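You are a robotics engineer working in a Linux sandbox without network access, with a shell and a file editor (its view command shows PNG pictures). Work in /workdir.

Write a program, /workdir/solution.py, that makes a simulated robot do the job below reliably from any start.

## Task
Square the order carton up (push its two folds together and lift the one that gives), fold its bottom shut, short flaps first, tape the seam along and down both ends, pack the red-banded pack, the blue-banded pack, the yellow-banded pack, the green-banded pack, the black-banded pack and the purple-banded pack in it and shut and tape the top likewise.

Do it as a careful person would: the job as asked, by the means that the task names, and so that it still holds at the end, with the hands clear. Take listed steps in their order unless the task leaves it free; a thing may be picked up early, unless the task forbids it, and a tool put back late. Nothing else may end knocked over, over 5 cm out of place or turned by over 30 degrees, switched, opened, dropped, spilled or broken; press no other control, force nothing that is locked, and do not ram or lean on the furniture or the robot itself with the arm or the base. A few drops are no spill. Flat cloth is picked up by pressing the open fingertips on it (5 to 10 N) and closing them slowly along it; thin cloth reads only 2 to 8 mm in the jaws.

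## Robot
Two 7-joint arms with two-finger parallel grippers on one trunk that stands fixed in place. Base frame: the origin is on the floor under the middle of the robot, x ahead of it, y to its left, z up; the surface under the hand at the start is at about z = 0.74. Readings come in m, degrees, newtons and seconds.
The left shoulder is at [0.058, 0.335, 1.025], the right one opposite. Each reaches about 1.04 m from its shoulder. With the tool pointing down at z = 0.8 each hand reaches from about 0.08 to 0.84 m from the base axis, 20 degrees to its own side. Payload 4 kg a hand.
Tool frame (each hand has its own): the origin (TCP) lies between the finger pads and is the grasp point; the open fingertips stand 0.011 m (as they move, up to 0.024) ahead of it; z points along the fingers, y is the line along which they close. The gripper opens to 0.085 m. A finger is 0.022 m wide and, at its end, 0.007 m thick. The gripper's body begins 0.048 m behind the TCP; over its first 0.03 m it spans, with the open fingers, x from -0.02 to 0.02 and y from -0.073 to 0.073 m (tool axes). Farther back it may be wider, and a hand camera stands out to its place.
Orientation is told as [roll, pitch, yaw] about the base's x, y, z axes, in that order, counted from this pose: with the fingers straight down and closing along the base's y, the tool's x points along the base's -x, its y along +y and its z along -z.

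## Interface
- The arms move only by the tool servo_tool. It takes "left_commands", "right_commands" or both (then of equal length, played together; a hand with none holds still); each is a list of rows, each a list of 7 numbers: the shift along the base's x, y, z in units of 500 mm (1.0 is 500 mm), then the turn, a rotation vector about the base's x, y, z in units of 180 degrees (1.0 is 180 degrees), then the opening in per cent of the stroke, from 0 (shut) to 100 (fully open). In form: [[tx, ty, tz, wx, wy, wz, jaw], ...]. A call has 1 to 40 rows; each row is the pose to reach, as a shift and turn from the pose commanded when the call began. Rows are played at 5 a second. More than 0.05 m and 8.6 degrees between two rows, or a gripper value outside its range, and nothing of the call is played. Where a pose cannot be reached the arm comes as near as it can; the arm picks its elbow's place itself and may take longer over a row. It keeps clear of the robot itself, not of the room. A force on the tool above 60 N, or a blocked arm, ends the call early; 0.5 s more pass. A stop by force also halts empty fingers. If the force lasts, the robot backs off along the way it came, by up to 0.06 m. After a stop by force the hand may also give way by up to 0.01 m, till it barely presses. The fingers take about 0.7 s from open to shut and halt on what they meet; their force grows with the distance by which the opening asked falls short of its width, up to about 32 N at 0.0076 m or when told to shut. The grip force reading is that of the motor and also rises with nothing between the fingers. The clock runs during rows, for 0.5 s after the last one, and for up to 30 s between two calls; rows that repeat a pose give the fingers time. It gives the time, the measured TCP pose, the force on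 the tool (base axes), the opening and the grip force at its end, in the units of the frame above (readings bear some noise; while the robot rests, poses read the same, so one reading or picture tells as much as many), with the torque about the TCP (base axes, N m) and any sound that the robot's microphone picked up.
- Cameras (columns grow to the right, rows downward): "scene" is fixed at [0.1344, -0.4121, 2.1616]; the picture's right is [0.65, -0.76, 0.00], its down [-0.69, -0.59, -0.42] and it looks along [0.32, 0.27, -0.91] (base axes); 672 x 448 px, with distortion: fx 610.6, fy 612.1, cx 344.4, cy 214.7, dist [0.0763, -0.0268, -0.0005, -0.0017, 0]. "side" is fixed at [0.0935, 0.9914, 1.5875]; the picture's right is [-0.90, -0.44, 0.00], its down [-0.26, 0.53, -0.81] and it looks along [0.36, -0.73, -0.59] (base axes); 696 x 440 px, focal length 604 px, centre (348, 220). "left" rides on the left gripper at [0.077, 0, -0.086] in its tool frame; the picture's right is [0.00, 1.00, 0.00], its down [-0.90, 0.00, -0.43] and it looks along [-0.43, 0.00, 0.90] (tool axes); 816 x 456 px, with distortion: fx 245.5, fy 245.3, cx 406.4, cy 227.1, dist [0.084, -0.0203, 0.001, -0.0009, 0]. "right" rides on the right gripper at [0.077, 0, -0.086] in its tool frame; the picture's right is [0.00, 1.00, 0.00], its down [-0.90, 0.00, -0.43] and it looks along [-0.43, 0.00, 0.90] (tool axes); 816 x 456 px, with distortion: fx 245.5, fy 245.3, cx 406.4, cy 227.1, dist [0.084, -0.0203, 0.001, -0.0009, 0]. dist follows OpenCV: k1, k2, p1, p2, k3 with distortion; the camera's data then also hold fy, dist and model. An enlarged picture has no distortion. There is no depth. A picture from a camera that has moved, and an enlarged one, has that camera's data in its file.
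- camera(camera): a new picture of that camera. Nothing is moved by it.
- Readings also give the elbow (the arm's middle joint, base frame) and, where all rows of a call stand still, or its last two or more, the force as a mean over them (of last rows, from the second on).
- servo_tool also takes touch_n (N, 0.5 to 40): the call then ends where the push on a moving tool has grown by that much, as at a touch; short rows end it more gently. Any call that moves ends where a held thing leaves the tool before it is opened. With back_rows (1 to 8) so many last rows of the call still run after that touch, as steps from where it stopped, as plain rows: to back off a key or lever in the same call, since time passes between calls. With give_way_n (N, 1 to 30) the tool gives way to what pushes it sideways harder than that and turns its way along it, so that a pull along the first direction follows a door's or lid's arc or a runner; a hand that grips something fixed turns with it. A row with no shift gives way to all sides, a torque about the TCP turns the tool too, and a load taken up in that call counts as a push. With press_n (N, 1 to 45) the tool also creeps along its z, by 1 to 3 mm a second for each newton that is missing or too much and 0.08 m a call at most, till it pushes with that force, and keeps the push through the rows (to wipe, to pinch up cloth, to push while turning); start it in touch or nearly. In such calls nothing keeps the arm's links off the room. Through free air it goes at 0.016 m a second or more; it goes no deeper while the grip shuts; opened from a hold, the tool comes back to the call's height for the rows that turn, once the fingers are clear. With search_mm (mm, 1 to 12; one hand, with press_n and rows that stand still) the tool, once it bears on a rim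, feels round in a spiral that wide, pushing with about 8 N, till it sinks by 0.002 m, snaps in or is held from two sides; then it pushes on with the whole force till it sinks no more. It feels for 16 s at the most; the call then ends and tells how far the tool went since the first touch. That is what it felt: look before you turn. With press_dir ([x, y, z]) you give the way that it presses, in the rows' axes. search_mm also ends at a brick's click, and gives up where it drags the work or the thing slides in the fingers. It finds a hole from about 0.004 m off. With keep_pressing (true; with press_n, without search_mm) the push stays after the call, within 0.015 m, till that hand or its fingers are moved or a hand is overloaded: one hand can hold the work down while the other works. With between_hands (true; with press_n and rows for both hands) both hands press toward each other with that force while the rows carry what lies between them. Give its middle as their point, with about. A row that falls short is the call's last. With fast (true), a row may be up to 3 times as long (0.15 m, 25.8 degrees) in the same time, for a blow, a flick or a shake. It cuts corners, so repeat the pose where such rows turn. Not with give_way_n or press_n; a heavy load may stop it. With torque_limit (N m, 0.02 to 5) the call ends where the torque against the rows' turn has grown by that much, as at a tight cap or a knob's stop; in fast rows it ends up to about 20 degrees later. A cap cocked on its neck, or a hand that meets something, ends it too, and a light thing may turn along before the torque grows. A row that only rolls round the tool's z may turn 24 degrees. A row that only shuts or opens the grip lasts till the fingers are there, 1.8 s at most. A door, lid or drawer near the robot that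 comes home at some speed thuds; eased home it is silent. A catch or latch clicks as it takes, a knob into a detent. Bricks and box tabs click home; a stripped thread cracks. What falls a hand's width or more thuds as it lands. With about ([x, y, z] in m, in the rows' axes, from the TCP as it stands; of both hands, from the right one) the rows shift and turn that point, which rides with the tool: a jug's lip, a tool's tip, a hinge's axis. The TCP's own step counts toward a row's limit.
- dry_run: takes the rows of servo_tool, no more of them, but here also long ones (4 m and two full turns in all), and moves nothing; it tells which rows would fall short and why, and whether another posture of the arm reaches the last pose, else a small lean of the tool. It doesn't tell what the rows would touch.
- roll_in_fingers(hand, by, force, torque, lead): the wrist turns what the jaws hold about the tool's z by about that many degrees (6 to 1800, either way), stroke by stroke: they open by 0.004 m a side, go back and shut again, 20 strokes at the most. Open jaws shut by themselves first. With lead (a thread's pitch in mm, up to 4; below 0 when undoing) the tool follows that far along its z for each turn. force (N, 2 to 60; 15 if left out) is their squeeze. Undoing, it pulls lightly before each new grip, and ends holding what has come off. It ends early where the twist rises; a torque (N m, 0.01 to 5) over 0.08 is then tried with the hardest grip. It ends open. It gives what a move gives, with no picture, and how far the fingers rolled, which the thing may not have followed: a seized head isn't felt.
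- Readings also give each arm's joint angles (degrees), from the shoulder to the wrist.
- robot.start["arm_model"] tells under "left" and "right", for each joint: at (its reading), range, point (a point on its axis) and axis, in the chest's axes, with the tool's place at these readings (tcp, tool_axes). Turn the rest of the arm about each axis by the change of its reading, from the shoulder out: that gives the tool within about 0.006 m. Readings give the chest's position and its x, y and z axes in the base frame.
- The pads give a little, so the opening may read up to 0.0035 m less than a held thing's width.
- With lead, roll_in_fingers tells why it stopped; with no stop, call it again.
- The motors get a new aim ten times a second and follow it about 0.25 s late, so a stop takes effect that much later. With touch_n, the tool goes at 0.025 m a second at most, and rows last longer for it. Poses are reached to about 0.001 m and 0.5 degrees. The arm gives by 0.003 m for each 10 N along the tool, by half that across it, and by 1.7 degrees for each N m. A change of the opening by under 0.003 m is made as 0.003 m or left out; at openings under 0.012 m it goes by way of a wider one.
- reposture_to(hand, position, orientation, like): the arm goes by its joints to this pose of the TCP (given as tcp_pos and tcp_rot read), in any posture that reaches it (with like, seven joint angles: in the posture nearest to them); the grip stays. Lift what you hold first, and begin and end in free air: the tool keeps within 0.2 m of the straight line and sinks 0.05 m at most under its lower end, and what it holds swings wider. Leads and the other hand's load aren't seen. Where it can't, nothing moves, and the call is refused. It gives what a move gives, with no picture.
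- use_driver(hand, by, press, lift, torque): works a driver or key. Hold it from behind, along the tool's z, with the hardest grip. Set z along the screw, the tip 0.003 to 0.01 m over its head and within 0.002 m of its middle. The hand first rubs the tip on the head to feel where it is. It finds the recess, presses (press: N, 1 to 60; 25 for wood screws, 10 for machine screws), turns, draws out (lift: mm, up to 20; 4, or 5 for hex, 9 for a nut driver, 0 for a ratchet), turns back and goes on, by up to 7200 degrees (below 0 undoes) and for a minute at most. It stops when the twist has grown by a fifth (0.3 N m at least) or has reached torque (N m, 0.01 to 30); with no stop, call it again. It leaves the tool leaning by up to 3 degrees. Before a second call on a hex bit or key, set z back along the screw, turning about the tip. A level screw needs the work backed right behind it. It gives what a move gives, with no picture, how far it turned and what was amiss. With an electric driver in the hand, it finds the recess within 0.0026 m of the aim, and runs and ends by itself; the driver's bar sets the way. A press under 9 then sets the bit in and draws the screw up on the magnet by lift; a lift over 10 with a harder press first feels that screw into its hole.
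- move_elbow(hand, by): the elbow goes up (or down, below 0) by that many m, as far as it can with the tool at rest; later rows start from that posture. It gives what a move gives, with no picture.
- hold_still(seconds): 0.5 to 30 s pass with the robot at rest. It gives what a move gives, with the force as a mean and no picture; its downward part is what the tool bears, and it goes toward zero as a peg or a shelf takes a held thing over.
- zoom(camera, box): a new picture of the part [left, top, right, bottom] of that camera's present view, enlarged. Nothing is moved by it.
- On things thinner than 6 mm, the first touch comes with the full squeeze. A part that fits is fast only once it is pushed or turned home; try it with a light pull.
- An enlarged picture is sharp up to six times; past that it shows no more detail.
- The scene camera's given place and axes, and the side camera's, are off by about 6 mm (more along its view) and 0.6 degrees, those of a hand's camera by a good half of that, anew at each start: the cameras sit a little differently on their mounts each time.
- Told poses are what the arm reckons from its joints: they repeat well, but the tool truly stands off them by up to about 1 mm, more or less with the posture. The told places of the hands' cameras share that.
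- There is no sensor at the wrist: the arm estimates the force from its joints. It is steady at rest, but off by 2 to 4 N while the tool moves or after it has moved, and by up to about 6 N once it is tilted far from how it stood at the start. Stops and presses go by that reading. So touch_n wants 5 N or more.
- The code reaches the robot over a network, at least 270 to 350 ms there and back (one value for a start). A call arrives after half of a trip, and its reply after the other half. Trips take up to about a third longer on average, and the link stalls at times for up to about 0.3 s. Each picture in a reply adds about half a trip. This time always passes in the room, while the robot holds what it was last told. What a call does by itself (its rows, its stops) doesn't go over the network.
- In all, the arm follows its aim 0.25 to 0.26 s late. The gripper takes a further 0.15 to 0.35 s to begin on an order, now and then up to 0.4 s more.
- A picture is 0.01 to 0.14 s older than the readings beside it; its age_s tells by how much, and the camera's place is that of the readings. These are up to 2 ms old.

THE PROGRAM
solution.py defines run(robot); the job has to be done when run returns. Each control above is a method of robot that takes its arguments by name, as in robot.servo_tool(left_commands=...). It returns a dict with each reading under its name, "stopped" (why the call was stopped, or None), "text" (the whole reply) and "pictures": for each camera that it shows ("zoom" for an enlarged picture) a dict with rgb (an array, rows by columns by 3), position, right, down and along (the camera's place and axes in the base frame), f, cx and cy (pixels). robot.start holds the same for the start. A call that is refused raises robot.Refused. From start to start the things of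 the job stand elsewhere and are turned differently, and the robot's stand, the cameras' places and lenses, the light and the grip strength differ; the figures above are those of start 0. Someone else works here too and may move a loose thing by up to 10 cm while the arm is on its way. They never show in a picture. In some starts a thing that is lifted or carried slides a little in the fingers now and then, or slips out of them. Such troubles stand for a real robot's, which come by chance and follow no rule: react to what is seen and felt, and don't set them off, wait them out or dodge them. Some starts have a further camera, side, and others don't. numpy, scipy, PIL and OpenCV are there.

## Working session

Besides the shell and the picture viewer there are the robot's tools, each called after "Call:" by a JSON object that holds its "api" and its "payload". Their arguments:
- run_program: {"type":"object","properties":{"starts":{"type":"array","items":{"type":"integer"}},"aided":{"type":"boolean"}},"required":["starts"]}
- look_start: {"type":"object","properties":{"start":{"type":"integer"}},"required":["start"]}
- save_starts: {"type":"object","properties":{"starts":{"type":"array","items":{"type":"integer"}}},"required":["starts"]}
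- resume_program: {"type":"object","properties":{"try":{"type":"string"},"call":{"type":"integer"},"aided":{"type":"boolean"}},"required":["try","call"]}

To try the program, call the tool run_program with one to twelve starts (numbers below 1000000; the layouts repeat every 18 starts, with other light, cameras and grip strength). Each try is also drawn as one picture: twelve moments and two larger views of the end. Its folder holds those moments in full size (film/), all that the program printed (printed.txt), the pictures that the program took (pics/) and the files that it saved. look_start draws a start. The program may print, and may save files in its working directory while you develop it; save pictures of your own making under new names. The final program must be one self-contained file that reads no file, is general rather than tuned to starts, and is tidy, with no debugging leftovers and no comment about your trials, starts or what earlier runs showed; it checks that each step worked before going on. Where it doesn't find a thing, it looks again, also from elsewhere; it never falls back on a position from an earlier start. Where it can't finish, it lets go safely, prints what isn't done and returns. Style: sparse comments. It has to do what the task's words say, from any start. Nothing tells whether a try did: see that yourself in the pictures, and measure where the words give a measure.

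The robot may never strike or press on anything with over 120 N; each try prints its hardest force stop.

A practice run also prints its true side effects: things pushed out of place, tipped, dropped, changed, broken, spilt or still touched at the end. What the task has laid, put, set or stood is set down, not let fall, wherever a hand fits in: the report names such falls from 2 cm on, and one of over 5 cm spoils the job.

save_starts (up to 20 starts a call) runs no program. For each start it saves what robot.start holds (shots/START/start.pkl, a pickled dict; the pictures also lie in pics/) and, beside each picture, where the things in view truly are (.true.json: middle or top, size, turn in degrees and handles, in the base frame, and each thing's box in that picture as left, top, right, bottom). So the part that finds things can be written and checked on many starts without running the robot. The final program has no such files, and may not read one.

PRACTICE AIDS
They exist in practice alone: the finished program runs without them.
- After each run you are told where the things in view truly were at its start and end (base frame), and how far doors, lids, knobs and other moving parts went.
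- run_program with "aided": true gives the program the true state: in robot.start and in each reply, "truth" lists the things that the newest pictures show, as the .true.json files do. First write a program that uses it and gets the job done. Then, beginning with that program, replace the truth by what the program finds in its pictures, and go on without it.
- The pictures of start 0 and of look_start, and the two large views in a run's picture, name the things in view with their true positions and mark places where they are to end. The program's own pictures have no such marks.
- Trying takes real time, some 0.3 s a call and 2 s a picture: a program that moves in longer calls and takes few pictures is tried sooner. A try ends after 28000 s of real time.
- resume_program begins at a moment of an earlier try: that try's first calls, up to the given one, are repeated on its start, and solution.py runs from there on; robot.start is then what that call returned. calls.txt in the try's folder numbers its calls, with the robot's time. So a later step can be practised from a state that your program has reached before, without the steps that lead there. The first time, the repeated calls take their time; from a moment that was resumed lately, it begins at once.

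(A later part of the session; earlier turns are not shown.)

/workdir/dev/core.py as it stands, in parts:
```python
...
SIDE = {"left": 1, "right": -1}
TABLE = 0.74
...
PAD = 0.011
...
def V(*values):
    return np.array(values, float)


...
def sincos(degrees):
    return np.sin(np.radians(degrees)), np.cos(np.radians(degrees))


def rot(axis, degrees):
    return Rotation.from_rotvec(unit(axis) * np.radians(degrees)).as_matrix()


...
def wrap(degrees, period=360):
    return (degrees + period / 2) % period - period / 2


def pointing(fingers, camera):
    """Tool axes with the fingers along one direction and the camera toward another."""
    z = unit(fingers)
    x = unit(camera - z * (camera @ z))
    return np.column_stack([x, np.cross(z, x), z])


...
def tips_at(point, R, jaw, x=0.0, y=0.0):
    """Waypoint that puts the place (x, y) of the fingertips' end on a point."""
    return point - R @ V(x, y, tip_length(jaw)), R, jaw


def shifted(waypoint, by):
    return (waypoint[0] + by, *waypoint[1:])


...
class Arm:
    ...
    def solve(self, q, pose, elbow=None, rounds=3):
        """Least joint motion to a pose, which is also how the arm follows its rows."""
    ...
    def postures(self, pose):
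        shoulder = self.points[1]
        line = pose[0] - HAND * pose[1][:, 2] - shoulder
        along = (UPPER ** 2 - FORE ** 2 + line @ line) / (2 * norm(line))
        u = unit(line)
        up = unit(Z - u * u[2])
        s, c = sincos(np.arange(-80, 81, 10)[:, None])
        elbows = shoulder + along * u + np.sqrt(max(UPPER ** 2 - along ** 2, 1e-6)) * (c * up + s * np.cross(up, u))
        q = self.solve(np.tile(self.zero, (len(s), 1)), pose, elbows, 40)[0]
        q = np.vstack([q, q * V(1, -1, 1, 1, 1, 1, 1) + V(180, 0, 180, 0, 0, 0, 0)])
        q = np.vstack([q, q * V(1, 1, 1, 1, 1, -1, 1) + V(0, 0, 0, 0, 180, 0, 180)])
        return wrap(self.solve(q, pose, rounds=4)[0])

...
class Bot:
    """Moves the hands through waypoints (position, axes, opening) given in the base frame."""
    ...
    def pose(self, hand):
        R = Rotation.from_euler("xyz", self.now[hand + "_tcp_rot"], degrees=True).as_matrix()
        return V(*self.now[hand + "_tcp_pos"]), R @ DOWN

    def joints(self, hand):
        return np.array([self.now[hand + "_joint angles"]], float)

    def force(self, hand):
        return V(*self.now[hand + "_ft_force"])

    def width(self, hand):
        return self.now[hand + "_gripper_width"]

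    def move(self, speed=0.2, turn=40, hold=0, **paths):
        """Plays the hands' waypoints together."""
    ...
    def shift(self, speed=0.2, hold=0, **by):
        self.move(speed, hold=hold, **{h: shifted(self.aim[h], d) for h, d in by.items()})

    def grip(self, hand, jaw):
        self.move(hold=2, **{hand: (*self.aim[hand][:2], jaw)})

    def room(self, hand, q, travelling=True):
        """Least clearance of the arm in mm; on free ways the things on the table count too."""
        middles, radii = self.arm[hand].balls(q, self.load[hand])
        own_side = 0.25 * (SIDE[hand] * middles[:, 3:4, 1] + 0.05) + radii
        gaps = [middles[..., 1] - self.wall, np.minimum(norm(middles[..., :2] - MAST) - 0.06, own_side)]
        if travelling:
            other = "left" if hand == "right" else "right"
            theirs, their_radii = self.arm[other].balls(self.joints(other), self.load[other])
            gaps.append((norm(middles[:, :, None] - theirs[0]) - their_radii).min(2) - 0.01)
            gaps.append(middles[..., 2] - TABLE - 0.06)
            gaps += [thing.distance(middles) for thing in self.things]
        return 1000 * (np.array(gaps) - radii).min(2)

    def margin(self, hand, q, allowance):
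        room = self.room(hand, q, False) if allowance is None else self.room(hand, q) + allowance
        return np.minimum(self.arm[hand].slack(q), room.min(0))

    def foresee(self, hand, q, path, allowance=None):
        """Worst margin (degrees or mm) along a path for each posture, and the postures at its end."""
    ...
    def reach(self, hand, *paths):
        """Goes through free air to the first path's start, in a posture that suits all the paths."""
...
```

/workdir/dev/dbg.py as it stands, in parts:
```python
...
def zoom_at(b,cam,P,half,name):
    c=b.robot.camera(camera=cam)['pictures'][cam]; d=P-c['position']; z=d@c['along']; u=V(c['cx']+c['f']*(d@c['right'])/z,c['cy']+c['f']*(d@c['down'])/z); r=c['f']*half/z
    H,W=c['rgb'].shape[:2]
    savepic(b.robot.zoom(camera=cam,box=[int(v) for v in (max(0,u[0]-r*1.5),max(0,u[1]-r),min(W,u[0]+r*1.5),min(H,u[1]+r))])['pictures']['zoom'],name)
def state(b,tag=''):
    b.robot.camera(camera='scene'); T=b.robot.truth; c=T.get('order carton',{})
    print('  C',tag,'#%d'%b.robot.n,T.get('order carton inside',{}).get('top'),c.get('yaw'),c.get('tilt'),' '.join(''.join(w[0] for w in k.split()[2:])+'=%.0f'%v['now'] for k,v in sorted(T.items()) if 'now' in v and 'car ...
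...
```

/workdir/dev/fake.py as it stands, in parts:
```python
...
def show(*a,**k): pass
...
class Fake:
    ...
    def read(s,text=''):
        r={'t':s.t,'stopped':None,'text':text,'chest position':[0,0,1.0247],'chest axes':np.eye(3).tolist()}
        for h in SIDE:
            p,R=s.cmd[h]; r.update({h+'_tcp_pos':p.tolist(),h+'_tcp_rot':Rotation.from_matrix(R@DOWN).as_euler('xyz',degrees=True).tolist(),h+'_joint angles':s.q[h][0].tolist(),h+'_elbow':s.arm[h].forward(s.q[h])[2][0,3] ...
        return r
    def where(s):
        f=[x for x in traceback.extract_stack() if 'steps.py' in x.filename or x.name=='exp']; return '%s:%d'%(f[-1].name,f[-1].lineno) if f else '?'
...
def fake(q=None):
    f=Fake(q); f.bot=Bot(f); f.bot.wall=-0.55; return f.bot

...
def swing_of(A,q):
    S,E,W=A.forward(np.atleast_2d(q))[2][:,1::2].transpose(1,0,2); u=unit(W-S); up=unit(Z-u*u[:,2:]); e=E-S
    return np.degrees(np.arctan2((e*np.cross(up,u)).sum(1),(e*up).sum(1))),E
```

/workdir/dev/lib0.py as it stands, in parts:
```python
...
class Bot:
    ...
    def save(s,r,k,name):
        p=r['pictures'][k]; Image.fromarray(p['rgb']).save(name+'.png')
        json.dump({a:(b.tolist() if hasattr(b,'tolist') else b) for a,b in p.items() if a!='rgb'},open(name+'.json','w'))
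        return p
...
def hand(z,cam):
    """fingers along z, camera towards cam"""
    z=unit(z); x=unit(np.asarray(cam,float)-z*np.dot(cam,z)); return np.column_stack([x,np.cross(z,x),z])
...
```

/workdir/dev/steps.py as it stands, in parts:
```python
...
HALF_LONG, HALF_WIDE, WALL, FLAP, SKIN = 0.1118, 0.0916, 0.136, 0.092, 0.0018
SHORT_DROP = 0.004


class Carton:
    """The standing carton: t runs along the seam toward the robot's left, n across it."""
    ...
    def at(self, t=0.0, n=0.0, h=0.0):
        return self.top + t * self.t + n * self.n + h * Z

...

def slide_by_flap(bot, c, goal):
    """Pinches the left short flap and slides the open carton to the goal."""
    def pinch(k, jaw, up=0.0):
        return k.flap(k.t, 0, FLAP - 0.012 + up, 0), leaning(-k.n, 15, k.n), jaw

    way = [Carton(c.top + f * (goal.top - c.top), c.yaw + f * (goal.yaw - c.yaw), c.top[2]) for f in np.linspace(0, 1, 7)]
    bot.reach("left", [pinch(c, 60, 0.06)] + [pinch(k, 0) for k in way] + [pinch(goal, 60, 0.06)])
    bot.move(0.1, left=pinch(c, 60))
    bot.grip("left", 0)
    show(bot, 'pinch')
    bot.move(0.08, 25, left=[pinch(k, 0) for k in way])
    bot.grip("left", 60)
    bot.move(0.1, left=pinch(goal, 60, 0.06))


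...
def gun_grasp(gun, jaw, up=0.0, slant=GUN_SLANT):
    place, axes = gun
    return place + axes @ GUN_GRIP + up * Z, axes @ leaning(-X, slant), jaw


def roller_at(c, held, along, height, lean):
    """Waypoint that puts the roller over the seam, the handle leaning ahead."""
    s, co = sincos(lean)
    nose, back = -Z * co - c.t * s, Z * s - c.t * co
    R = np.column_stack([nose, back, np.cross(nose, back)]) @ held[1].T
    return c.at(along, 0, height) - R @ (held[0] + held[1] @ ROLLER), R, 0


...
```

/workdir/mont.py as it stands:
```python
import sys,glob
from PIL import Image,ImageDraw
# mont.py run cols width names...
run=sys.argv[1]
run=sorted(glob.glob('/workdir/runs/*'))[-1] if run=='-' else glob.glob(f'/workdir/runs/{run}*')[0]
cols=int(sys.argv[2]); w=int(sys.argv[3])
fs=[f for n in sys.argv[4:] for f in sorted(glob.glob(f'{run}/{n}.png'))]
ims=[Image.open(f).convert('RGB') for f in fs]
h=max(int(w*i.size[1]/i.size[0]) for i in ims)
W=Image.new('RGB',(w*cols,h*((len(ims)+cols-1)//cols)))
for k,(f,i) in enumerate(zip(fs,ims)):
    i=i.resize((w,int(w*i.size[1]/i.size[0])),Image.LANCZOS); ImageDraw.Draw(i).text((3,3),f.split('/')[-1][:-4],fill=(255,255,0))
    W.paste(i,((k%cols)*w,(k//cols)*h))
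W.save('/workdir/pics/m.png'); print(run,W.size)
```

Call:
{"api": "resume_program", "payload": {"try": "029_start0", "call": 107, "aided": true}}

```text
start 0: the program ran to its end; ended at 268 s after 37 calls; force stops 0; side effects: none; picture: runs/041_start0/film.png
truly, at the start (base frame, m): order carton middle [0.595, 0.02, 0.742], turned -90.0 degrees; red-banded pack middle [0.457, 0.276, 0.765], turned 0.0 degrees; order carton inside top [0.533, 0.02, 0.833], turned -90.0 degrees; blue-banded pack middle [0.542, 0.276, 0.765], turned 0.0 degrees; yellow-banded pack middle [0.627, 0.276, 0.765], turned 0.0 degrees; green-banded pack middle [0.712, 0.276, 0.765], turned 0.0 degrees; black-banded pack middle [0.515, -0.51, 0.765], turned 90.0 degrees; purple-banded pack middle [0.725, -0.51, 0.765], turned 90.0 degrees; order carton back bottom flap middle [0.481, -0.16, 0.752], turned to 0.0 degrees (shut 90.0, open 0.0); order carton back wall middle [0.595, -0.16, 0.752], turned to 178.0 degrees (shut 90.0, open 0.0); red tape gun middle [0.594, -0.374, 0.769], turned 0.0 degrees; order carton left bottom flap middle [0.485, 0.04, 0.749], turned to 0.0 degrees (shut 90.0, open 0.0); order carton left wall middle [0.595, 0.04, 0.749], turned to 2.0 degrees (shut 90.0, open 0.0); order carton front bottom flap middle [0.481, 0.02, 0.742], turned to 0.0 degrees (shut 90.0, open 0.0); order carton back top flap middle [0.709, -0.16, 0.752], turned to 0.0 degrees (shut 90.0, open 0.0); order carton left top flap middle [0.705, 0.04, 0.749], turned to 0.0 degrees (shut 90.0, open 0.0)
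truly, at the end (base frame, m): order carton middle [0.539, -0.059, 0.899], turned -38.0 degrees; red-banded pack middle [0.457, 0.276, 0.765], turned 0.0 degrees; order carton inside top [0.596, 0.013, 0.961], turned -38.0 degrees; blue-banded pack middle [0.542, 0.276, 0.765], turned 0.0 degrees; yellow-banded pack middle [0.627, 0.276, 0.765], turned 0.0 degrees; green-banded pack middle [0.712, 0.276, 0.765], turned 0.0 degrees; black-banded pack middle [0.515, -0.51, 0.765], turned 90.0 degrees; purple-banded pack middle [0.725, -0.51, 0.765], turned 90.0 degrees; red tape gun middle [0.594, -0.375, 0.769], turned 0.0 degrees; order carton back bottom flap middle [0.628, 0.047, 0.967], turned to 90.1 degrees (shut 90.0, open 0.0); order carton left bottom flap middle [0.545, 0.052, 0.963], turned to 89.9 degrees (shut 90.0, open 0.0); order carton back wall middle [0.656, 0.083, 0.899], turned to 91.6 degrees (shut 90.0, open 0.0); order carton left wall middle [0.51, 0.081, 0.899], turned to 88.4 degrees (shut 90.0, open 0.0); order carton front bottom flap middle [0.567, -0.023, 0.967], turned to 90.1 degrees (shut 90.0, open 0.0); order carton right bottom flap middle [0.65, -0.028, 0.963], turned to 89.9 degrees (shut 90.0, open 0.0); order carton back top flap middle [0.655, 0.082, 0.785], turned to 1.4 degrees (shut 90.0, open 0.0)
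truly, parts that move: order carton back bottom flap turns from 90 (shut) to 0 (open) degrees: 0 at the start, 0 to 90.3 on the way, 90.1 at the end; order carton back wall turns from 90 (shut) to 0 (open) degrees: 178 at the start, 91.6 to 178 on the way, 91.6 at the end; order carton left bottom flap turns from 90 (shut) to 0 (open) degrees: 0 at the start, 0 to 90 on the way, 89.9 at the end; order carton left wall turns from 90 (shut) to 0 (open) degrees: 2 at the start, 2 to 88.4 on the way, 88.4 at the end; order carton front bottom flap turns from 90 (shut) to 0 (open) degrees: 0 at the start, 0 to 90.3 on the way, 90.1 at the end; order carton back top flap turns from 90 (shut) to 0 (open) degrees: 0 at the start, 0 to 2.7 on the way, 1.4 at the end; order carton left top flap turns from 90 (shut) to 0 (open) degrees: 0 at the start, 0 to 0 on the way, 0 at the end; order carton right bottom flap turns from 90 (shut) to 0 (open) degrees: 88.5 at the start, 88.5 to 90 on the way, 89.9 at the end
  elbow right -0.01 [  15   27   37  137 -134   34  -38]
stick heard: rip -3.8 -4.3 0.0221 [ 1.   1.  17.7]
mid heard: rip, rip, rip, rip -0.5 4.9 0.0221 [ 2.2  0.8 16.9]
  C  #14 [0.594, 0.005, 0.961] -39.0 90 bbf=90 fbf=90 ftf=2 lbf=90 lw=88 rbf=90
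eased heard: rip, rip, rip, rip -0.5 4.9 0.0221 [ 2.2  0.8 16.9]
  C  #16 [0.594, 0.005, 0.961] -39.0 90 bbf=90 fbf=90 ftf=2 lbf=90 lw=88 rbf=90
h2  -0.6 3.9 0.0221 [ 0.1  3.2 16.7]
  C  #18 [0.594, 0.005, 0.961] -39.0 90 bbf=90 btf=2 fbf=90 ftf=2 lbf=90 lw=88 rbf=90
edge heard: rip, rip, rip, rip 1.1 3.0 0.0221 [ 0.8  3.3 16.7]
down  3.9 -1.9 0.0221 [ 1.1  3.3 16.8]
  C  #21 [0.595, 0.005, 0.961] -39.0 90 bbf=90 btf=2 fbf=90 ftf=2 lbf=90 lw=88 rbf=90
cut  4.7 -4.9 0.0221 [ 1.4  3.  16.7]
  #25 servo ['heard: snap']
cut heard: snap 6.5 -3.4 0.0221 [ 2.2  2.7 16.4]
off  3.0 -3.9 0.0221 [ 2.1  3.  16.5]
laid  1.6 0.8 0.0221 [ 0.9 -1.3 -2.3]
  C  #35 [0.596, 0.013, 0.961] -38.0 90 bbf=90 btf=1 fbf=90 ftf=2 lbf=90 lw=88 rbf=90
```

```bash
cd /workdir && python3 mont.py - 3 520 s0 s1 s2; tail -2 runs/041_start0/calls.txt
```

```text
/workdir/runs/041_start0 (1560, 346)
143 267.6 s camera
144 268.1 s zoom
```

View /workdir/pics/m.png

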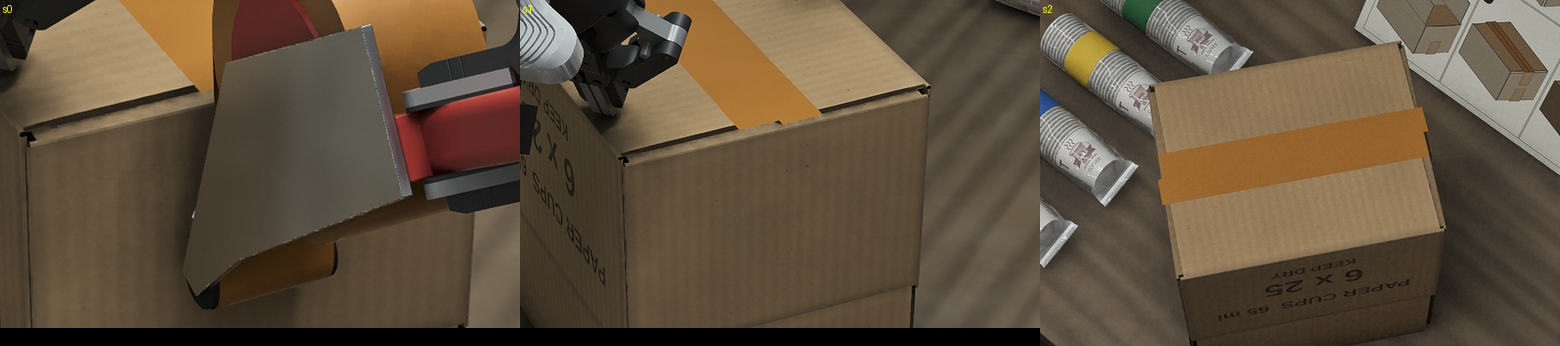

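```bash
cd /workdir && cat > dev/e2.py <<'E'
def exp(b):
    c=Carton((0.594,0.005),51,0.967,0.07); b.things=[c]; t,n=c.t,c.n
    gun=(V(0.5,-0.392,0.769),np.eye(3))
    p,R,_=gun_grasp(gun,0); held=(R.T@(gun[0]-p),R.T@gun[1])
    def sh(tag): print(tag,b.heard,(b.force('right')@t).round(1),b.force('right')[2],(V(*b.now['right_torque'])@n).round(2),b.width('right'))
    def gs():
        b.robot.camera(camera='side'); G=b.robot.truth['red tape gun']; p,R=b.pose('right')
        print('  gun',*[(1000*held[1].T@(R.T@(V(*x)-p)-held[0])).round(1) for x in (G['handles'][0],G['centre'])])
    g=lambda *a: roller_at(c,held,*a)
    b.shift(0.02,left=-0.005*Z); gs()
    b.move(0.04,25,hold=2,right=[g(0.1156,0.006,55),g(0.1186,-0.002,57)]); sh('corner'); gs()
    b.move(0.04,25,hold=2,right=[g(0.1186,-0.012,57)]); sh('in')
    for u in (0.13,0.126,0.122,0.118,0.114,0.110):
        b.move(0.02,25,hold=3,right=[g(u,-0.012,57)]); sh(u)
    gs()
    for h in (-0.03,-0.045,-0.064):
        b.move(0.04,25,hold=3,right=[g(0.112,h,57)]); sh(h)
    gs(); state(b)
    for w in ((0.116,-0.064,48),(0.1216,-0.064,40)): b.move(0.04,15,hold=2,right=g(*w)); sh('cut')
    b.move(0.06,right=[g(0.16,-0.05,35),g(0.16,0.05,20)]); sh('off'); gs()
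    zoom_at(b,'side',c.at(0.11,0,-0.02),0.09,'s1')
E
./mk2 < dev/e2.py
```

```text
(no output)
```

Call:
{"api": "resume_program", "payload": {"try": "041_start0", "call": 126, "aided": true}}

```text
start 0: the program ran to its end; ended at 261 s after 23 calls; force stops 0; side effects: order carton back bottom is still touched; order gun is still touched; picture: runs/042_start0/film.png
truly, at the start (base frame, m): order carton middle [0.595, 0.02, 0.742], turned -90.0 degrees; red-banded pack middle [0.457, 0.276, 0.765], turned 0.0 degrees; order carton inside top [0.533, 0.02, 0.833], turned -90.0 degrees; blue-banded pack middle [0.542, 0.276, 0.765], turned 0.0 degrees; yellow-banded pack middle [0.627, 0.276, 0.765], turned 0.0 degrees; green-banded pack middle [0.712, 0.276, 0.765], turned 0.0 degrees; black-banded pack middle [0.515, -0.51, 0.765], turned 90.0 degrees; purple-banded pack middle [0.725, -0.51, 0.765], turned 90.0 degrees; order carton back bottom flap middle [0.481, -0.16, 0.752], turned to 0.0 degrees (shut 90.0, open 0.0); order carton back wall middle [0.595, -0.16, 0.752], turned to 178.0 degrees (shut 90.0, open 0.0); red tape gun middle [0.594, -0.374, 0.769], turned 0.0 degrees; order carton left bottom flap middle [0.485, 0.04, 0.749], turned to 0.0 degrees (shut 90.0, open 0.0); order carton left wall middle [0.595, 0.04, 0.749], turned to 2.0 degrees (shut 90.0, open 0.0); order carton front bottom flap middle [0.481, 0.02, 0.742], turned to 0.0 degrees (shut 90.0, open 0.0); order carton back top flap middle [0.709, -0.16, 0.752], turned to 0.0 degrees (shut 90.0, open 0.0); order carton left top flap middle [0.705, 0.04, 0.749], turned to 0.0 degrees (shut 90.0, open 0.0)
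truly, at the end (base frame, m): order carton middle [0.54, -0.067, 0.899], turned -39.0 degrees; red-banded pack middle [0.457, 0.276, 0.765], turned 0.0 degrees; order carton inside top [0.597, 0.004, 0.961], turned -39.0 degrees; blue-banded pack middle [0.542, 0.276, 0.765], turned 0.0 degrees; yellow-banded pack middle [0.627, 0.276, 0.765], turned 0.0 degrees; green-banded pack middle [0.712, 0.276, 0.765], turned 0.0 degrees; black-banded pack middle [0.515, -0.51, 0.765], turned 90.0 degrees; purple-banded pack middle [0.725, -0.51, 0.765], turned 90.0 degrees; red tape gun middle [0.471, 0.109, 1.162], turned -32.0 degrees; order carton back bottom flap middle [0.63, 0.037, 0.967], turned to 90.1 degrees (shut 90.0, open 0.0); order carton left bottom flap middle [0.547, 0.044, 0.963], turned to 89.8 degrees (shut 90.0, open 0.0); order carton back wall middle [0.659, 0.073, 0.899], turned to 91.6 degrees (shut 90.0, open 0.0); order carton left wall middle [0.512, 0.073, 0.899], turned to 88.4 degrees (shut 90.0, open 0.0); order carton front bottom flap middle [0.568, -0.031, 0.967], turned to 90.1 degrees (shut 90.0, open 0.0); order carton right bottom flap middle [0.651, -0.038, 0.963], turned to 89.8 degrees (shut 90.0, open 0.0); order carton back top flap middle [0.657, 0.071, 0.785], turned to 2.9 degrees (shut 90.0, open 0.0)
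truly, parts that move: order carton back bottom flap turns from 90 (shut) to 0 (open) degrees: 0 at the start, 0 to 90.3 on the way, 90.1 at the end; order carton back wall turns from 90 (shut) to 0 (open) degrees: 178 at the start, 91.6 to 178 on the way, 91.6 at the end; order carton left bottom flap turns from 90 (shut) to 0 (open) degrees: 0 at the start, 0 to 90 on the way, 89.8 at the end; order carton left wall turns from 90 (shut) to 0 (open) degrees: 2 at the start, 2 to 88.5 on the way, 88.4 at the end; order carton front bottom flap turns from 90 (shut) to 0 (open) degrees: 0 at the start, 0 to 90.3 on the way, 90.1 at the end; order carton back top flap turns from 90 (shut) to 0 (open) degrees: 0 at the start, 0 to 2.9 on the way, 2.9 at the end; order carton left top flap turns from 90 (shut) to 0 (open) degrees: 0 at the start, 0 to 0 on the way, 0 at the end; order carton right bottom flap turns from 90 (shut) to 0 (open) degrees: 88.5 at the start, 88.5 to 90 on the way, 89.8 at the end
  gun [2.  0.2 2.8] [95.3 19.  -2.6]
corner heard: rip 1.7 -2.0 0.58 0.0221
  gun [2.5 1.  1.3] [95.5 18.8 -2.1]
in  3.9 -3.8 0.45 0.0221
0.13  1.2 -2.5 0.6 0.0221
0.126  0.8 -3.9 0.43 0.0221
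0.122  2.5 -3.8 0.26 0.0221
0.118  5.2 -3.4 0.6 0.0221
0.114 heard: rip 6.8 -3.9 0.81 0.0221
0.11  8.4 -3.0 1.03 0.0221
  gun [1.3 1.6 1.6] [95.4 17.2 -1.9]
-0.03 heard: rip 4.4 -3.4 1.07 0.0221
-0.045  6.0 -0.7 1.01 0.0221
-0.064  6.4 -3.3 0.83 0.0221
  gun [2.2 1.8 1.6] [95.9 17.6 -2.2]
  C  #17 [0.597, 0.004, 0.961] -39.0 90 bbf=90 btf=3 fbf=90 lbf=90 lw=88 rbf=90
cut  3.2 -3.9 0.73 0.0221
cut  5.9 -3.5 0.37 0.0221
  #20 servo ['heard: snap']
off heard: snap 0.5 -4.2 0.17 0.0221
  gun [2.  1.8 1.7] [95.4 18.3 -2.2]
```

```bash
cd /workdir && python3 mont.py - 1 520 s1
```

```text
/workdir/runs/042_start0 (520, 328)
```

View /workdir/pics/m.png

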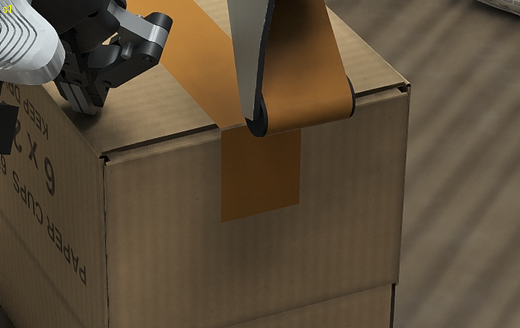

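```bash
cd /workdir
python3 - <<'E'
s=open('dev/steps.py').read()
s=s.replace("def slide_by_flap",'''def quarter_turn(bot, centre, rising, half, grip, axes, goal=None):
    """Squeezes the carton between the hands and turns its rising side up.

    half and grip are given along rising, across and up; axes holds each hand's tool axes at the start.
    """
    hinge = np.cross(rising, Z)
    goal = centre if goal is None else goal

    def pose(hand, angle, gap, lift=0.0):
        R, (s, c) = rot(hinge, angle), sincos(angle)
        out = hinge * np.sign(hinge[1]) * SIDE[hand]
        edge = -PAD * np.sign(np.round(axes[hand][:, 0] @ out, 2))
        middle = V(*(centre + angle / 90 * (goal - centre))[:2], TABLE + half[0] * s + half[2] * c + lift)
        return tips_at(middle + R @ (grip[0] * rising + grip[1] * Z) + out * (half[1] + gap), R @ axes[hand], 70, edge)

    closing = {h: [pose(h, 0, 0.03, 0.05), pose(h, 0, 0.02), pose(h, 0, -0.0035)] for h in SIDE}
    turning = {h: [pose(h, a, -0.0035, 0.012) for a in range(0, 91, 10)] for h in SIDE}
    leaving = {h: [pose(h, 90, -0.0035, -0.001), pose(h, 90, 0.012), pose(h, 90, 0.03, 0.02)] for h in SIDE}
    for h in SIDE:
        bot.reach(h, closing[h] + turning[h] + leaving[h])
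    bot.move(0.08, **{h: closing[h][:2] for h in SIDE})
    bot.move(0.02, hold=3, **{h: closing[h][2] for h in SIDE})
    show(bot, 'squeeze')
    bot.move(0.06, 25, **turning)
    show(bot, 'turned')
    bot.move(0.025, **leaving)
    bot.move(**{h: pose(h, 90, 0.04, 0.08) for h in SIDE})


def turn_over(bot, c):
    t, n = c.t, c.n
    s, co = sincos(25)
    axes = {"left": pointing(-n * co - t * s, t), "right": pointing(n, t)}
    long, wide, tall = HALF_LONG + SKIN, HALF_WIDE + SKIN, (c.top[2] + SKIN - TABLE) / 2
    quarter_turn(bot, c.top, t, (long, wide, tall), (0.03, 0.04), axes)
    state(bot)
    quarter_turn(bot, c.top, t, (tall, wide, long), (tall - FLAP - 0.01, 0.03), axes)
    state(bot)


def slide_by_flap''')
open('dev/steps.py','w').write(s)
E
cat > dev/e2.py <<'E'
def exp(b):
    c=Carton((0.596,0.013),51.5,0.967,0.0); b.things=[c]; t,n=c.t,c.n
    turn_over(b,c)
E
dev/off dev/e2.py "resumed('041',144)"; ./mk2 < dev/e2.py
```

```text
TROUBLE the left arm finds no clear way at quarter_turn:53: 39 37 32 32 32 32 32 32 22 -138 -518 -899 -1294 -1377 -1391 -1514 | {} of 24 then -1702 | {'slack': (-15, 64, [-25, 95, -79, 39, -5, 90, 191])} of 64 then -1847
{} [] 0
```

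```bash
cd /workdir && python3 - <<'E'
s=open('dev/steps.py').read()
s=s.replace("axes, goal=None):","axes, spin=0.0):").replace("    goal = centre if goal is None else goal\n","")
s=s.replace("R, (s, c) = rot(hinge, angle), sincos(angle)","R, (s, c) = rot(Z, spin * angle / 90) @ rot(hinge, angle), sincos(angle)")
s=s.replace("V(*(centre + angle / 90 * (goal - centre))[:2], TABLE","V(*centre[:2], TABLE")
s=s.replace("R @ (grip[0] * rising + grip[1] * Z) + out * (half[1] + gap)","R @ (grip[0] * rising + grip[1] * Z + out * (half[1] + gap))")
s=s.replace('''    t, n = c.t, c.n
    s, co = sincos(25)
    axes = {"left": pointing(-n * co - t * s, t), "right": pointing(n, t)}
''','''    def axes(k, slant):
        return {"left": pointing(rot(Z, slant) @ -k.n, k.t), "right": pointing(k.n, k.t)}

    turned = Carton(c.top, 72, UPRIGHT)
''').replace("quarter_turn(bot, c.top, t, (long, wide, tall), (0.03, 0.04), axes)","quarter_turn(bot, c.top, c.t, (long, wide, tall), (0.03, 0.04), axes(c, 27), turned.yaw - c.yaw)").replace("quarter_turn(bot, c.top, t, (tall, wide, long), (tall - FLAP - 0.01, 0.03), axes)","quarter_turn(bot, c.top, turned.t, (tall, wide, long), (tall - FLAP - 0.01, 0.03), axes(turned, 15))")
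s=s.replace("SHORT_DROP = 0.004\n","SHORT_DROP = 0.004\nBOTTOM_UP, UPRIGHT = TABLE + 0.227, TABLE + 0.138\n")
open('dev/steps.py','w').write(s)
E
dev/off dev/e2.py "resumed('041',144)"; ./mk2 < dev/e2.py
```

```text
TROUBLE the right arm finds no clear way at quarter_turn:53: 3 3 3 3 3 2 2 2 2 1 1 1 1 1 1 1 | {'slack': (-17, 17, [6, 49, 21, 151, -130, 99, -66])} of 24 then -17 | {'slack': (-64, 63, [48, 91, 68, 147, -178, 149, 199])} of 64 then -63
{'arms': (512, 'quarter_turn:53'), 'hands': (466, 'quarter_turn:53'), 'y': (-462, 'quarter_turn:53'), 'lim': (10, 'quarter_turn:53'), 'mast': (267, 'quarter_turn:53')} ['l:quarter_turn:53', 'le:quarter_turn:53'] 19
```

```bash
cd /workdir && python3 - <<'E'
s=open('dev/steps.py').read()
i=s.index("def quarter_turn"); j=s.index("def slide_by_flap")
s=s[:i]+'''def quarter_turn(bot, start, goal, rising, half, grip, camera, slants):
    """Squeezes the carton between the hands, turns its rising side up and sets it down at the goal.

    half is its half size along rising, across and up; each hand's slant toward its camera has a first and a last value.
    """
    hinge = np.cross(rising, Z)

    def pose(hand, angle, gap, lift=0.0):
        f, (s, c) = angle / 90, sincos(angle)
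        R = rot(Z, f * (goal.yaw - start.yaw)) @ rot(hinge, angle)
        out = hinge * np.sign(hinge[1]) * SIDE[hand]
        lean, square = sincos(np.interp(f, (0, 1), slants[hand]))
        middle = V(*(start.top + f * (goal.top - start.top))[:2], TABLE + half[0] * s + half[2] * c + lift)
        touch = grip[0] * rising + grip[1] * Z + out * (half[1] + gap + PAD * abs(lean))
        return tips_at(middle + R @ touch, R @ pointing(-out * square - camera * lean, camera), 70)

    closing = {h: [pose(h, 0, 0.03, 0.04), pose(h, 0, 0.02), pose(h, 0, -0.004)] for h in SIDE}
    turning = {h: [pose(h, a, -0.004, 0.012) for a in range(0, 91, 10)] for h in SIDE}
    leaving = {h: [pose(h, 90, -0.004, -0.001), pose(h, 90, 0.012), pose(h, 90, 0.03, 0.05)] for h in SIDE}
    for h in SIDE:
        bot.reach(h, closing[h] + turning[h] + leaving[h])
    bot.move(0.08, **{h: closing[h][:2] for h in SIDE})
    bot.move(0.02, hold=3, **{h: closing[h][2] for h in SIDE})
    show(bot, 'squeeze')
    bot.move(0.06, 25, **turning)
    show(bot, 'turned')
    bot.move(0.03, **leaving)


def turn_over(bot, c):
    turned = Carton(c.top, 72, UPRIGHT)
    long, wide, tall = HALF_LONG + SKIN, HALF_WIDE + SKIN, (BOTTOM_UP + SKIN - TABLE) / 2
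    quarter_turn(bot, c, turned, c.t, (long, wide, tall), (0.03, 0.04), c.t, {"left": (28, 10), "right": (-12, 10)})
    state(bot)
    quarter_turn(bot, turned, turned, turned.t, (tall, wide, long), (tall - FLAP - 0.012, 0.03), turned.t,
                 {"left": (10, 15), "right": (0, 15)})
    state(bot)


'''+s[j:]
open('dev/steps.py','w').write(s)
E
dev/off dev/e2.py "resumed('041',144)"; ./mk2 < dev/e2.py
```

```text
{'arms': (368, 'quarter_turn:59'), 'hands': (168, 'quarter_turn:57'), 'y': (-544, 'quarter_turn:55'), 'lim': (0, 'quarter_turn:55'), 'mast': (224, 'quarter_turn:55')} ['l:quarter_turn:55', 'le:quarter_turn:55', 'r:quarter_turn:55', 'le:quarter_turn:55'] 76
```

```bash
cd /workdir && cat >> dev/fake.py <<'E'
_r2=Bot.reach
def _reach2(b,hand,*paths):
    path=paths[0] if isinstance(paths[0],list) else [paths[0]]
    if b.robot.verbose:
        A=b.arm[hand]; q=A.postures(path[0]); q=q[q[:,1]>0]; m,e=b.foresee(hand,q,path); s=swing_of(A,q)[0]
        _pp(hand[0],b.robot.where(),*['%s '%k+' '.join('%d:%d'%(s[i].round(),m[i]) for i in np.argsort(s) if m[i]>0 and q[i,5]*g>0) for k,g in (('+',1),('-',-1))])
    _r2(b,hand,*paths)
    if b.robot.verbose: _pp('     ->',b.joints(hand)[0].round().astype(int),b.foresee(hand,b.joints(hand),path)[1][0].round().astype(int))
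_pp=print
Bot.reach=_reach2
E
sed -i 's/^_p=print/b.robot.verbose=bool("$3")\n_p=print/' dev/off; dev/off dev/e2.py "resumed('041',144)" v
```

```text
l quarter_turn:55 +  - -10:4 0:7 10:11 20:14 30:17 40:20 50:22 60:19 70:10 80:0
     -> [ -22  114 -139   48   51   93  166] [ -14   99 -123   22   43  104   89]
r quarter_turn:55 +  - -10:33 0:32 10:21 20:3
     -> [164 -60 174 134  75 -88 105] [155 -53 167 107  96 -70 -22]
l quarter_turn:55 +  - -20:1 -10:7 0:12 10:16 20:20 30:24 40:27 50:29 60:20 70:10 80:0
     -> [ -34  113 -116   61   35   79  170] [-19  94 -94  30  21  97  93]
r quarter_turn:55 +  - -10:35 0:36 10:34 20:16
     -> [152 -62 164 115  93 -76  85] [153 -52 162 109  99 -62 -22]
{'arms': (368, 'quarter_turn:59'), 'hands': (168, 'quarter_turn:57'), 'y': (-544, 'quarter_turn:55'), 'lim': (0, 'quarter_turn:55'), 'mast': (224, 'quarter_turn:55')} ['l:quarter_turn:55', 'le:quarter_turn:55', 'r:quarter_turn:55', 'le:quarter_turn:55'] 76
```

```bash
cd /workdir && python3 - <<'E'
s=open('dev/steps.py').read()
s=s.replace('c.t, (long, wide, tall), (0.03, 0.04), c.t, {"left": (28, 10), "right": (-12, 10)})','-c.t, (long, wide, tall), (0.03, 0.04), -c.t, {"left": (-28, 10), "right": (12, 10)})')
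s=s.replace('turned.t, (tall, wide, long), (tall - FLAP - 0.012, 0.03), turned.t,','-turned.t, (tall, wide, long), (tall - FLAP - 0.012, 0.03), -turned.t,').replace('{"left": (10, 15), "right": (0, 15)}','{"left": (-10, 15), "right": (0, 15)}')
open('dev/steps.py','w').write(s)
s=open('dev/core.py').read()
s=s.replace("q = np.vstack([q, q * V(1, -1, 1, 1, 1, 1, 1) + V(180, 0, 180, 0, 0, 0, 0)])","q = np.where(wrap(q[:, 1:2]) > 0, q, q * V(1, -1, 1, 1, 1, 1, 1) + V(180, 0, 180, 0, 0, 0, 0))")
s=s.replace("own_side = 0.25 * (SIDE[hand] * middles[:, 3:4, 1] + 0.05) + radii","elbow = 0.25 * np.minimum(SIDE[hand] * middles[:, 3:4, 1] + 0.05, middles[:, 3:4, 2] - TABLE - 0.3) + radii").replace("- 0.06, own_side)]","- 0.06, elbow)]")
open('dev/core.py','w').write(s)
E
dev/off dev/e2.py "resumed('041',144)" v; ./mk2 < dev/e2.py
```

```text
l quarter_turn:55 + 10:0 - 10:0
     -> [-10  85 -11  30 -72 103  25] [-16  70 -12  56 -55 101 129]
r quarter_turn:55 + 10:2 20:5 - -10:35 0:35 10:30 20:10
     -> [   7   61   25  126 -111  111   86] [  19   57   43  123 -104  113  165]
l quarter_turn:55 + -10:3 0:13 10:15 20:13 30:10 40:6 50:1 - -10:3 0:13 10:15 20:13 30:10 40:6 50:1
     -> [-13  76  -6  56 -73 101  42] [-14  70  -9  54 -54 100 129]
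r quarter_turn:55 + -10:0 0:2 10:4 20:7 - -10:35 0:35 10:35 20:17
     -> [   6   63   27  111 -106  111   77] [  20   57   45  121 -104  109  162]
{'arms': (368, 'quarter_turn:59'), 'hands': (168, 'quarter_turn:59'), 'y': (-478, 'quarter_turn:55'), 'lim': (6, 'quarter_turn:61'), 'mast': (267, 'quarter_turn:55')} ['le:quarter_turn:55', 're:quarter_turn:55'] 57
```

```bash
cd /workdir && cat > dev/hull.py <<'E'
# hand outline points in tool axes (jaw ~50)
import itertools
HP=np.array([(x,y,z) for x,y,z in itertools.product((-.011,.011),(-.03,.03),(.02,))]+list(itertools.product((-.02,.02),(-.068,.068),(-.045,-.08)))+list(itertools.product((-.065,),(-.025,.025),(-.1,-.14)))+list(itertools.product((.068,.096),(-.013,.013),(-.08,-.11)))+list(itertools.product((.08,),(-.04,.04),(-.16,-.19)))+[(0.047*np.cos(a),0.047*np.sin(a),z) for a in np.arange(8)*np.pi/4 for z in (-.15,-.35)])
E
cat > dev/t4.py <<'E'
exec(open('dev/fake.py').read()); exec(open('dev/hull.py').read())
b=fake(); long,wide,tall=0.1136,0.0934,0.1144
T={'1':(0,0,lambda c:-c.n,(0.159,long,wide),(0.03,0.03)),'2':(50,85,lambda c:-c.t,(long,wide,tall),(0.05,0.06)),'3':(85,85,lambda c:-c.t,(tall,wide,long),(-0.008,0.05)),
 '2b':(50,85,lambda c:c.t,(long,wide,tall),(0.05,0.06)),'3b':(85,85,lambda c:c.t,(tall,wide,long),(-0.008,0.05))}
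for name in sys.argv[1:]:
  y0,y1,ris,half,grip=T[name]
  for hand in SIDE:
    A=b.arm[hand]; res={}
    for rho in range(-180,180,15):
      for ang in (0,90):
        best=(-99,0)
        for sl in (-40,-25,-10,10,25,40):
          ms=[]
          for xy in ((0.55,0.09),(0.62,-0.02),(0.55,-0.02),(0.62,0.09)):
            c=Carton(xy,y0,1); rising=ris(c); hinge=np.cross(rising,Z); s,co=sincos(ang); b.wall=xy[1]-0.58
            R=rot(Z,ang/90*(y1-y0))@rot(hinge,ang); out=hinge*np.sign(hinge[1])*SIDE[hand]; lean,sq=sincos(sl); cam=rot(hinge,rho)@rising
            mid=V(*xy,TABLE+half[0]*s+half[2]*co)
            p=tips_at(mid+R@(grip[0]*rising+grip[1]*Z+out*(half[1]+PAD*abs(lean))),R@pointing(-out*sq-cam*lean,cam),50)
            P=p[0]+HP[4:]@p[1].T
            if P[:,2].min()<0.805 or ((P-mid)@(R@out)).min()<half[1]+0.012: ms=[-99]; break
            p=shifted(p,0.02*R@out); q=A.postures(p); q=q[q[:,5]>0]
            if not len(q): ms=[-99]; break
            m=np.minimum(b.margin(hand,q,None),50-2e4*A.solve(q,p,rounds=1)[1]); ms.append(np.sort(m)[-min(3,len(m))])
            if ms[-1]<best[0]: break
          best=max(best,(min(ms),sl))
        res[rho,ang]=best
    o=sorted(range(-180,180,15),key=lambda r:-min(res[r,0][0],res[r,90][0]))[:4]
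    print(name,hand,*['| rho %d: sl %d (%d) -> %d (%d)'%(r,res[r,0][1],res[r,0][0],res[r,90][1],res[r,90][0]) for r in o],flush=True)
E
export OMP_NUM_THREADS=1 OPENBLAS_NUM_THREADS=1; (python3 dev/t4.py 1 2 3 > /tmp/a.txt &  python3 dev/t4.py 2b 3b > /tmp/b.txt; wait); cat /tmp/a.txt /tmp/b.txt
```

```text
1 left | rho 105: sl 40 (49) -> -25 (47) | rho -75: sl -40 (49) -> 25 (44) | rho -90: sl -40 (49) -> 40 (41) | rho 90: sl 40 (47) -> -40 (41)
1 right | rho 105: sl 40 (49) -> -25 (40) | rho -75: sl -40 (49) -> 25 (40) | rho 120: sl 40 (40) -> -25 (49) | rho -60: sl -40 (40) -> 40 (35)
2 left | rho -30: sl -40 (18) -> 40 (36) | rho -15: sl -40 (15) -> 40 (49) | rho 165: sl 40 (11) -> -40 (49) | rho -45: sl -40 (8) -> 10 (25)
2 right | rho -135: sl -40 (49) -> -10 (45) | rho -150: sl -40 (49) -> -10 (45) | rho 60: sl 40 (49) -> 10 (41) | rho -120: sl -40 (49) -> -10 (41)
3 left | rho 165: sl 25 (44) -> -40 (49) | rho -15: sl -25 (44) -> 40 (49) | rho -180: sl 40 (38) -> -40 (49) | rho 0: sl -40 (38) -> 40 (44)
3 right | rho -30: sl -25 (45) -> 40 (49) | rho 150: sl 25 (42) -> -40 (49) | rho 165: sl 25 (39) -> -40 (49) | rho -15: sl -25 (39) -> 40 (47)
2b left | rho -165: sl -40 (28) -> -40 (21) | rho 15: sl 40 (23) -> 40 (21) | rho -180: sl -40 (19) -> -40 (45) | rho 0: sl 40 (19) -> 40 (45)
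2b right | rho 165: sl 40 (49) -> -40 (49) | rho 150: sl 40 (49) -> -25 (49) | rho 135: sl 40 (48) -> -25 (49) | rho -180: sl 40 (35) -> -40 (49)
3b left | rho 0: sl 40 (39) -> 40 (41) | rho -180: sl -40 (38) -> -40 (41) | rho -15: sl 25 (26) -> 40 (39) | rho 165: sl -25 (26) -> -40 (49)
3b right | rho 15: sl 25 (42) -> 40 (44) | rho -165: sl -25 (42) -> -40 (44) | rho 135: sl 25 (34) -> -25 (47) | rho -180: sl -10 (32) -> -40 (49)
```

```bash
cd /workdir && python3 - <<'E'
s=open('dev/steps.py').read()
i=s.index("def turn_over"); j=s.index("def slide_by_flap")
s=s[:i]+'''def turn_over(bot, c):
    turned = Carton(c.top, 85, UPRIGHT)
    long, wide, tall = HALF_LONG + SKIN, HALF_WIDE + SKIN, (BOTTOM_UP + SKIN - TABLE) / 2
    quarter_turn(bot, c, turned, c.t, (long, wide, tall), (0.04, 0.06), c.t, {"left": (38, 38), "right": (-30, 35)})
    state(bot)
    quarter_turn(bot, turned, turned, turned.t, (tall, wide, long), (-0.005, 0.055), turned.t,
                 {"left": (38, 38), "right": (30, 38)})
    state(bot)


'''+s[j:]
s=s.replace("camera * lean, camera), 70)","camera * lean, camera), 60)")
open('dev/steps.py','w').write(s)
E
dev/off dev/e2.py "resumed('041',144)" v; ./mk2 < dev/e2.py
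```

```text
l quarter_turn:55 +  - -20:7 -10:20 0:29 10:28 20:26 30:22 40:17 50:11 60:4
TROUBLE the left arm finds no clear way at quarter_turn:55: 35 29 29 29 29 29 29 29 29 29 29 29 29 29 29 29 | {} of 24 then -67 | {'mast': (-11, 56), 'slack': (-14, 56, [-41, 95, -83, 67, -2, 64, 189])} of 56 then -18
{} [] 0
```

```bash
cd /workdir && python3 - <<'E'
s=open('dev/steps.py').read()
s=s.replace('c.t, {"left": (38, 38), "right": (-30, 35)})','-c.t, {"left": (-38, -38), "right": (35, -35)})').replace('''0.055), turned.t,
                 {"left": (38, 38), "right": (30, 38)})''','''0.055), -turned.t,
                 {"left": (-35, -38), "right": (-15, -38)})''')
open('dev/steps.py','w').write(s)
E
dev/off dev/e2.py "resumed('041',144)" v; ./mk2 < dev/e2.py
```

```text
l quarter_turn:55 + -20:7 -10:20 0:29 10:28 20:26 30:22 40:17 50:11 60:3 - 
     -> [-32  76 -41  68 -48  77  37] [-11  55 -11  58 -43  81 -69]
r quarter_turn:55 + -20:7 -10:32 0:32 10:29 20:12 - 
     -> [  6  57  22 114 -91 108  79] [  9  49  28  79 -75  86 -54]
l quarter_turn:55 + -30:3 -20:19 -10:34 0:33 10:33 20:32 30:32 40:26 50:17 60:6 - 
     -> [-47  72 -49 114 -91  44  89] [-12  58 -14  61 -41  76 -65]
r quarter_turn:55 + -10:34 0:34 10:34 20:19 30:2 - 
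     -> [  -4   57   12  110 -101   98   75] [  6  50  21  81 -71  78 -52]
{'arms': (357, 'quarter_turn:61'), 'hands': (173, 'quarter_turn:59'), 'y': (-503, 'quarter_turn:55'), 'lim': (17, 'quarter_turn:59'), 'mast': (267, 'quarter_turn:55')} [] 48
```

```bash
cd /workdir && cat >> dev/e2.py <<'E'
    T=b.robot.truth; c=Carton(T['order carton inside']['top'],T['order carton']['yaw']%180-90,UPRIGHT); c=Carton(c.top,wrap(c.yaw-85,180)+85,UPRIGHT); b.things=[c]
    print({k[13:]:v['pivot'][2] for k,v in T.items() if 'top flap' in k})
    b.shift(right=V(0,-0.05,0.12))
    slide_by_flap(b,c,Carton(c.top,50,UPRIGHT)); state(b)
E
./mk2 < dev/e2.py
```

```text
(no output)
```

Call:
{"api": "resume_program", "payload": {"try": "041_start0", "call": 141, "aided": true}}

```text
start 0: the program ran to its end; ended at 338 s after 22 calls; force stops 0; side effects: none; picture: runs/043_start0/film.png
truly, at the start (base frame, m): order carton middle [0.595, 0.02, 0.742], turned -90.0 degrees; red-banded pack middle [0.457, 0.276, 0.765], turned 0.0 degrees; order carton inside top [0.533, 0.02, 0.833], turned -90.0 degrees; blue-banded pack middle [0.542, 0.276, 0.765], turned 0.0 degrees; yellow-banded pack middle [0.627, 0.276, 0.765], turned 0.0 degrees; green-banded pack middle [0.712, 0.276, 0.765], turned 0.0 degrees; black-banded pack middle [0.515, -0.51, 0.765], turned 90.0 degrees; purple-banded pack middle [0.725, -0.51, 0.765], turned 90.0 degrees; order carton back bottom flap middle [0.481, -0.16, 0.752], turned to 0.0 degrees (shut 90.0, open 0.0); order carton back wall middle [0.595, -0.16, 0.752], turned to 178.0 degrees (shut 90.0, open 0.0); red tape gun middle [0.594, -0.374, 0.769], turned 0.0 degrees; order carton left bottom flap middle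 [0.485, 0.04, 0.749], turned to 0.0 degrees (shut 90.0, open 0.0); order carton left wall middle [0.595, 0.04, 0.749], turned to 2.0 degrees (shut 90.0, open 0.0); order carton front bottom flap middle [0.481, 0.02, 0.742], turned to 0.0 degrees (shut 90.0, open 0.0); order carton back top flap middle [0.709, -0.16, 0.752], turned to 0.0 degrees (shut 90.0, open 0.0); order carton left top flap middle [0.705, 0.04, 0.749], turned to 0.0 degrees (shut 90.0, open 0.0)
truly, at the end (base frame, m): order carton middle [0.537, -0.059, 0.81], turned 138.0 degrees; red-banded pack middle [0.457, 0.276, 0.765], turned 0.0 degrees; blue-banded pack middle [0.542, 0.276, 0.765], turned 0.0 degrees; yellow-banded pack middle [0.627, 0.276, 0.765], turned 0.0 degrees; green-banded pack middle [0.712, 0.276, 0.765], turned 0.0 degrees; black-banded pack middle [0.515, -0.51, 0.765], turned 90.0 degrees; purple-banded pack middle [0.725, -0.51, 0.765], turned 90.0 degrees; order carton right top flap middle [0.512, 0.086, 0.92], turned to 0.2 degrees (shut 90.0, open 0.0); order carton back top flap middle [0.654, 0.081, 0.924], turned to 1.4 degrees (shut 90.0, open 0.0); order carton front top flap middle [0.537, -0.059, 0.924], turned to -0.2 degrees (shut 90.0, open 0.0); order carton left top flap middle [0.68, -0.062, 0.92], turned to 0.0 degrees (shut 90.0, open 0.0); order carton right wall middle [0.512, 0.086, 0.81], turned to 88.4 degrees (shut 90.0, open 0.0); order carton back wall middle [0.655, 0.082, 0.81], turned to 91.6 degrees (shut 90.0, open 0.0); order carton left wall middle [0.68, -0.062, 0.81], turned to 88.4 degrees (shut 90.0, open 0.0); order carton right bottom flap middle [0.547, 0.056, 0.745], turned to 89.7 degrees (shut 90.0, open 0.0); order carton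 back bottom flap middle [0.625, 0.048, 0.742], turned to 90.0 degrees (shut 90.0, open 0.0)
truly, parts that move: order carton back bottom flap turns from 90 (shut) to 0 (open) degrees: 0 at the start, 0 to 90.2 on the way, 90 at the end; order carton back wall turns from 90 (shut) to 0 (open) degrees: 178 at the start, 91.6 to 178 on the way, 91.6 at the end; order carton left bottom flap turns from 90 (shut) to 0 (open) degrees: 0 at the start, 0 to 90 on the way, 89.8 at the end; order carton left wall turns from 90 (shut) to 0 (open) degrees: 2 at the start, 2 to 88.4 on the way, 88.4 at the end; order carton front bottom flap turns from 90 (shut) to 0 (open) degrees: 0 at the start, 0 to 90.3 on the way, 90 at the end; order carton back top flap turns from 90 (shut) to 0 (open) degrees: 0 at the start, 0 to 2.7 on the way, 1.4 at the end; order carton left top flap turns from 90 (shut) to 0 (open) degrees: 0 at the start, 0 to 0 on the way, 0 at the end; order carton right bottom flap turns from 90 (shut) to 0 (open) degrees: 90 at the start, 89.7 to 90 on the way, 89.7 at the end
squeeze #4 | l [628 139 914] F[ 8.2  6.5 -1.7] w52 | r [503 -59 917] F[-5.3 -5.   1.3] w52
turned #5 | l [666 124 918] F[ 1.8  5.5 -2.5] w51 | r [ 648 -108  918] F[ 0.  -2.9 -0.4] w52
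  C  #7 [0.597, 0.015, 0.961] 85.0 88 bbf=90 btf=1 fbf=90 lbf=90 lw=88 rbf=90
squeeze #11 | l [600 130 908] F[ 4.2  6.1 -2.9] w52 | r [ 586 -102  911] F[-0.9 -7.3  1.7] w52
turned #12 | l [661 123 873] F[ 2.4  6.7 -3.7] w52 | r [ 642 -108  875] F[ 0.6 -3.2  0.5] w52
  C  #14 [0.598, 0.013, 0.748] 175.0 90 bbf=90 btf=1 fbf=90 lbf=90 lw=88 rbf=90
{'back top flap': 0.878, 'front top flap': 0.878, 'left top flap': 0.874, 'right top flap': 0.874}
pinch #18 | l [486  23 954] F[ 1.3 -1.7  1.1] w4 | r [ 638 -188 1034] F[0.2 0.1 0.5] w52
  C  #22 [0.598, 0.01, 0.748] 138.0 90 bbf=90 btf=1 fbf=90 lbf=90 lw=88 rbf=90
```

```bash
cd /workdir
python3 - <<'E'
import pickle,numpy as np
from PIL import Image
ims=[]
for s in (0,3,7,11):
    d=pickle.load(open(f'shots/{s}/start.pkl','rb'))['pictures']
    ims.append(np.hstack([d['left']['rgb'][:340],d['right']['rgb'][:340]]))
Image.fromarray(np.vstack(ims)).save('pics/m.png')
print(d['left'].keys())
E
```

```text
dict_keys(['position', 'right', 'down', 'along', 'f', 'cx', 'cy', 'fy', 'dist', 'model', 'age_s', 'rgb'])
```

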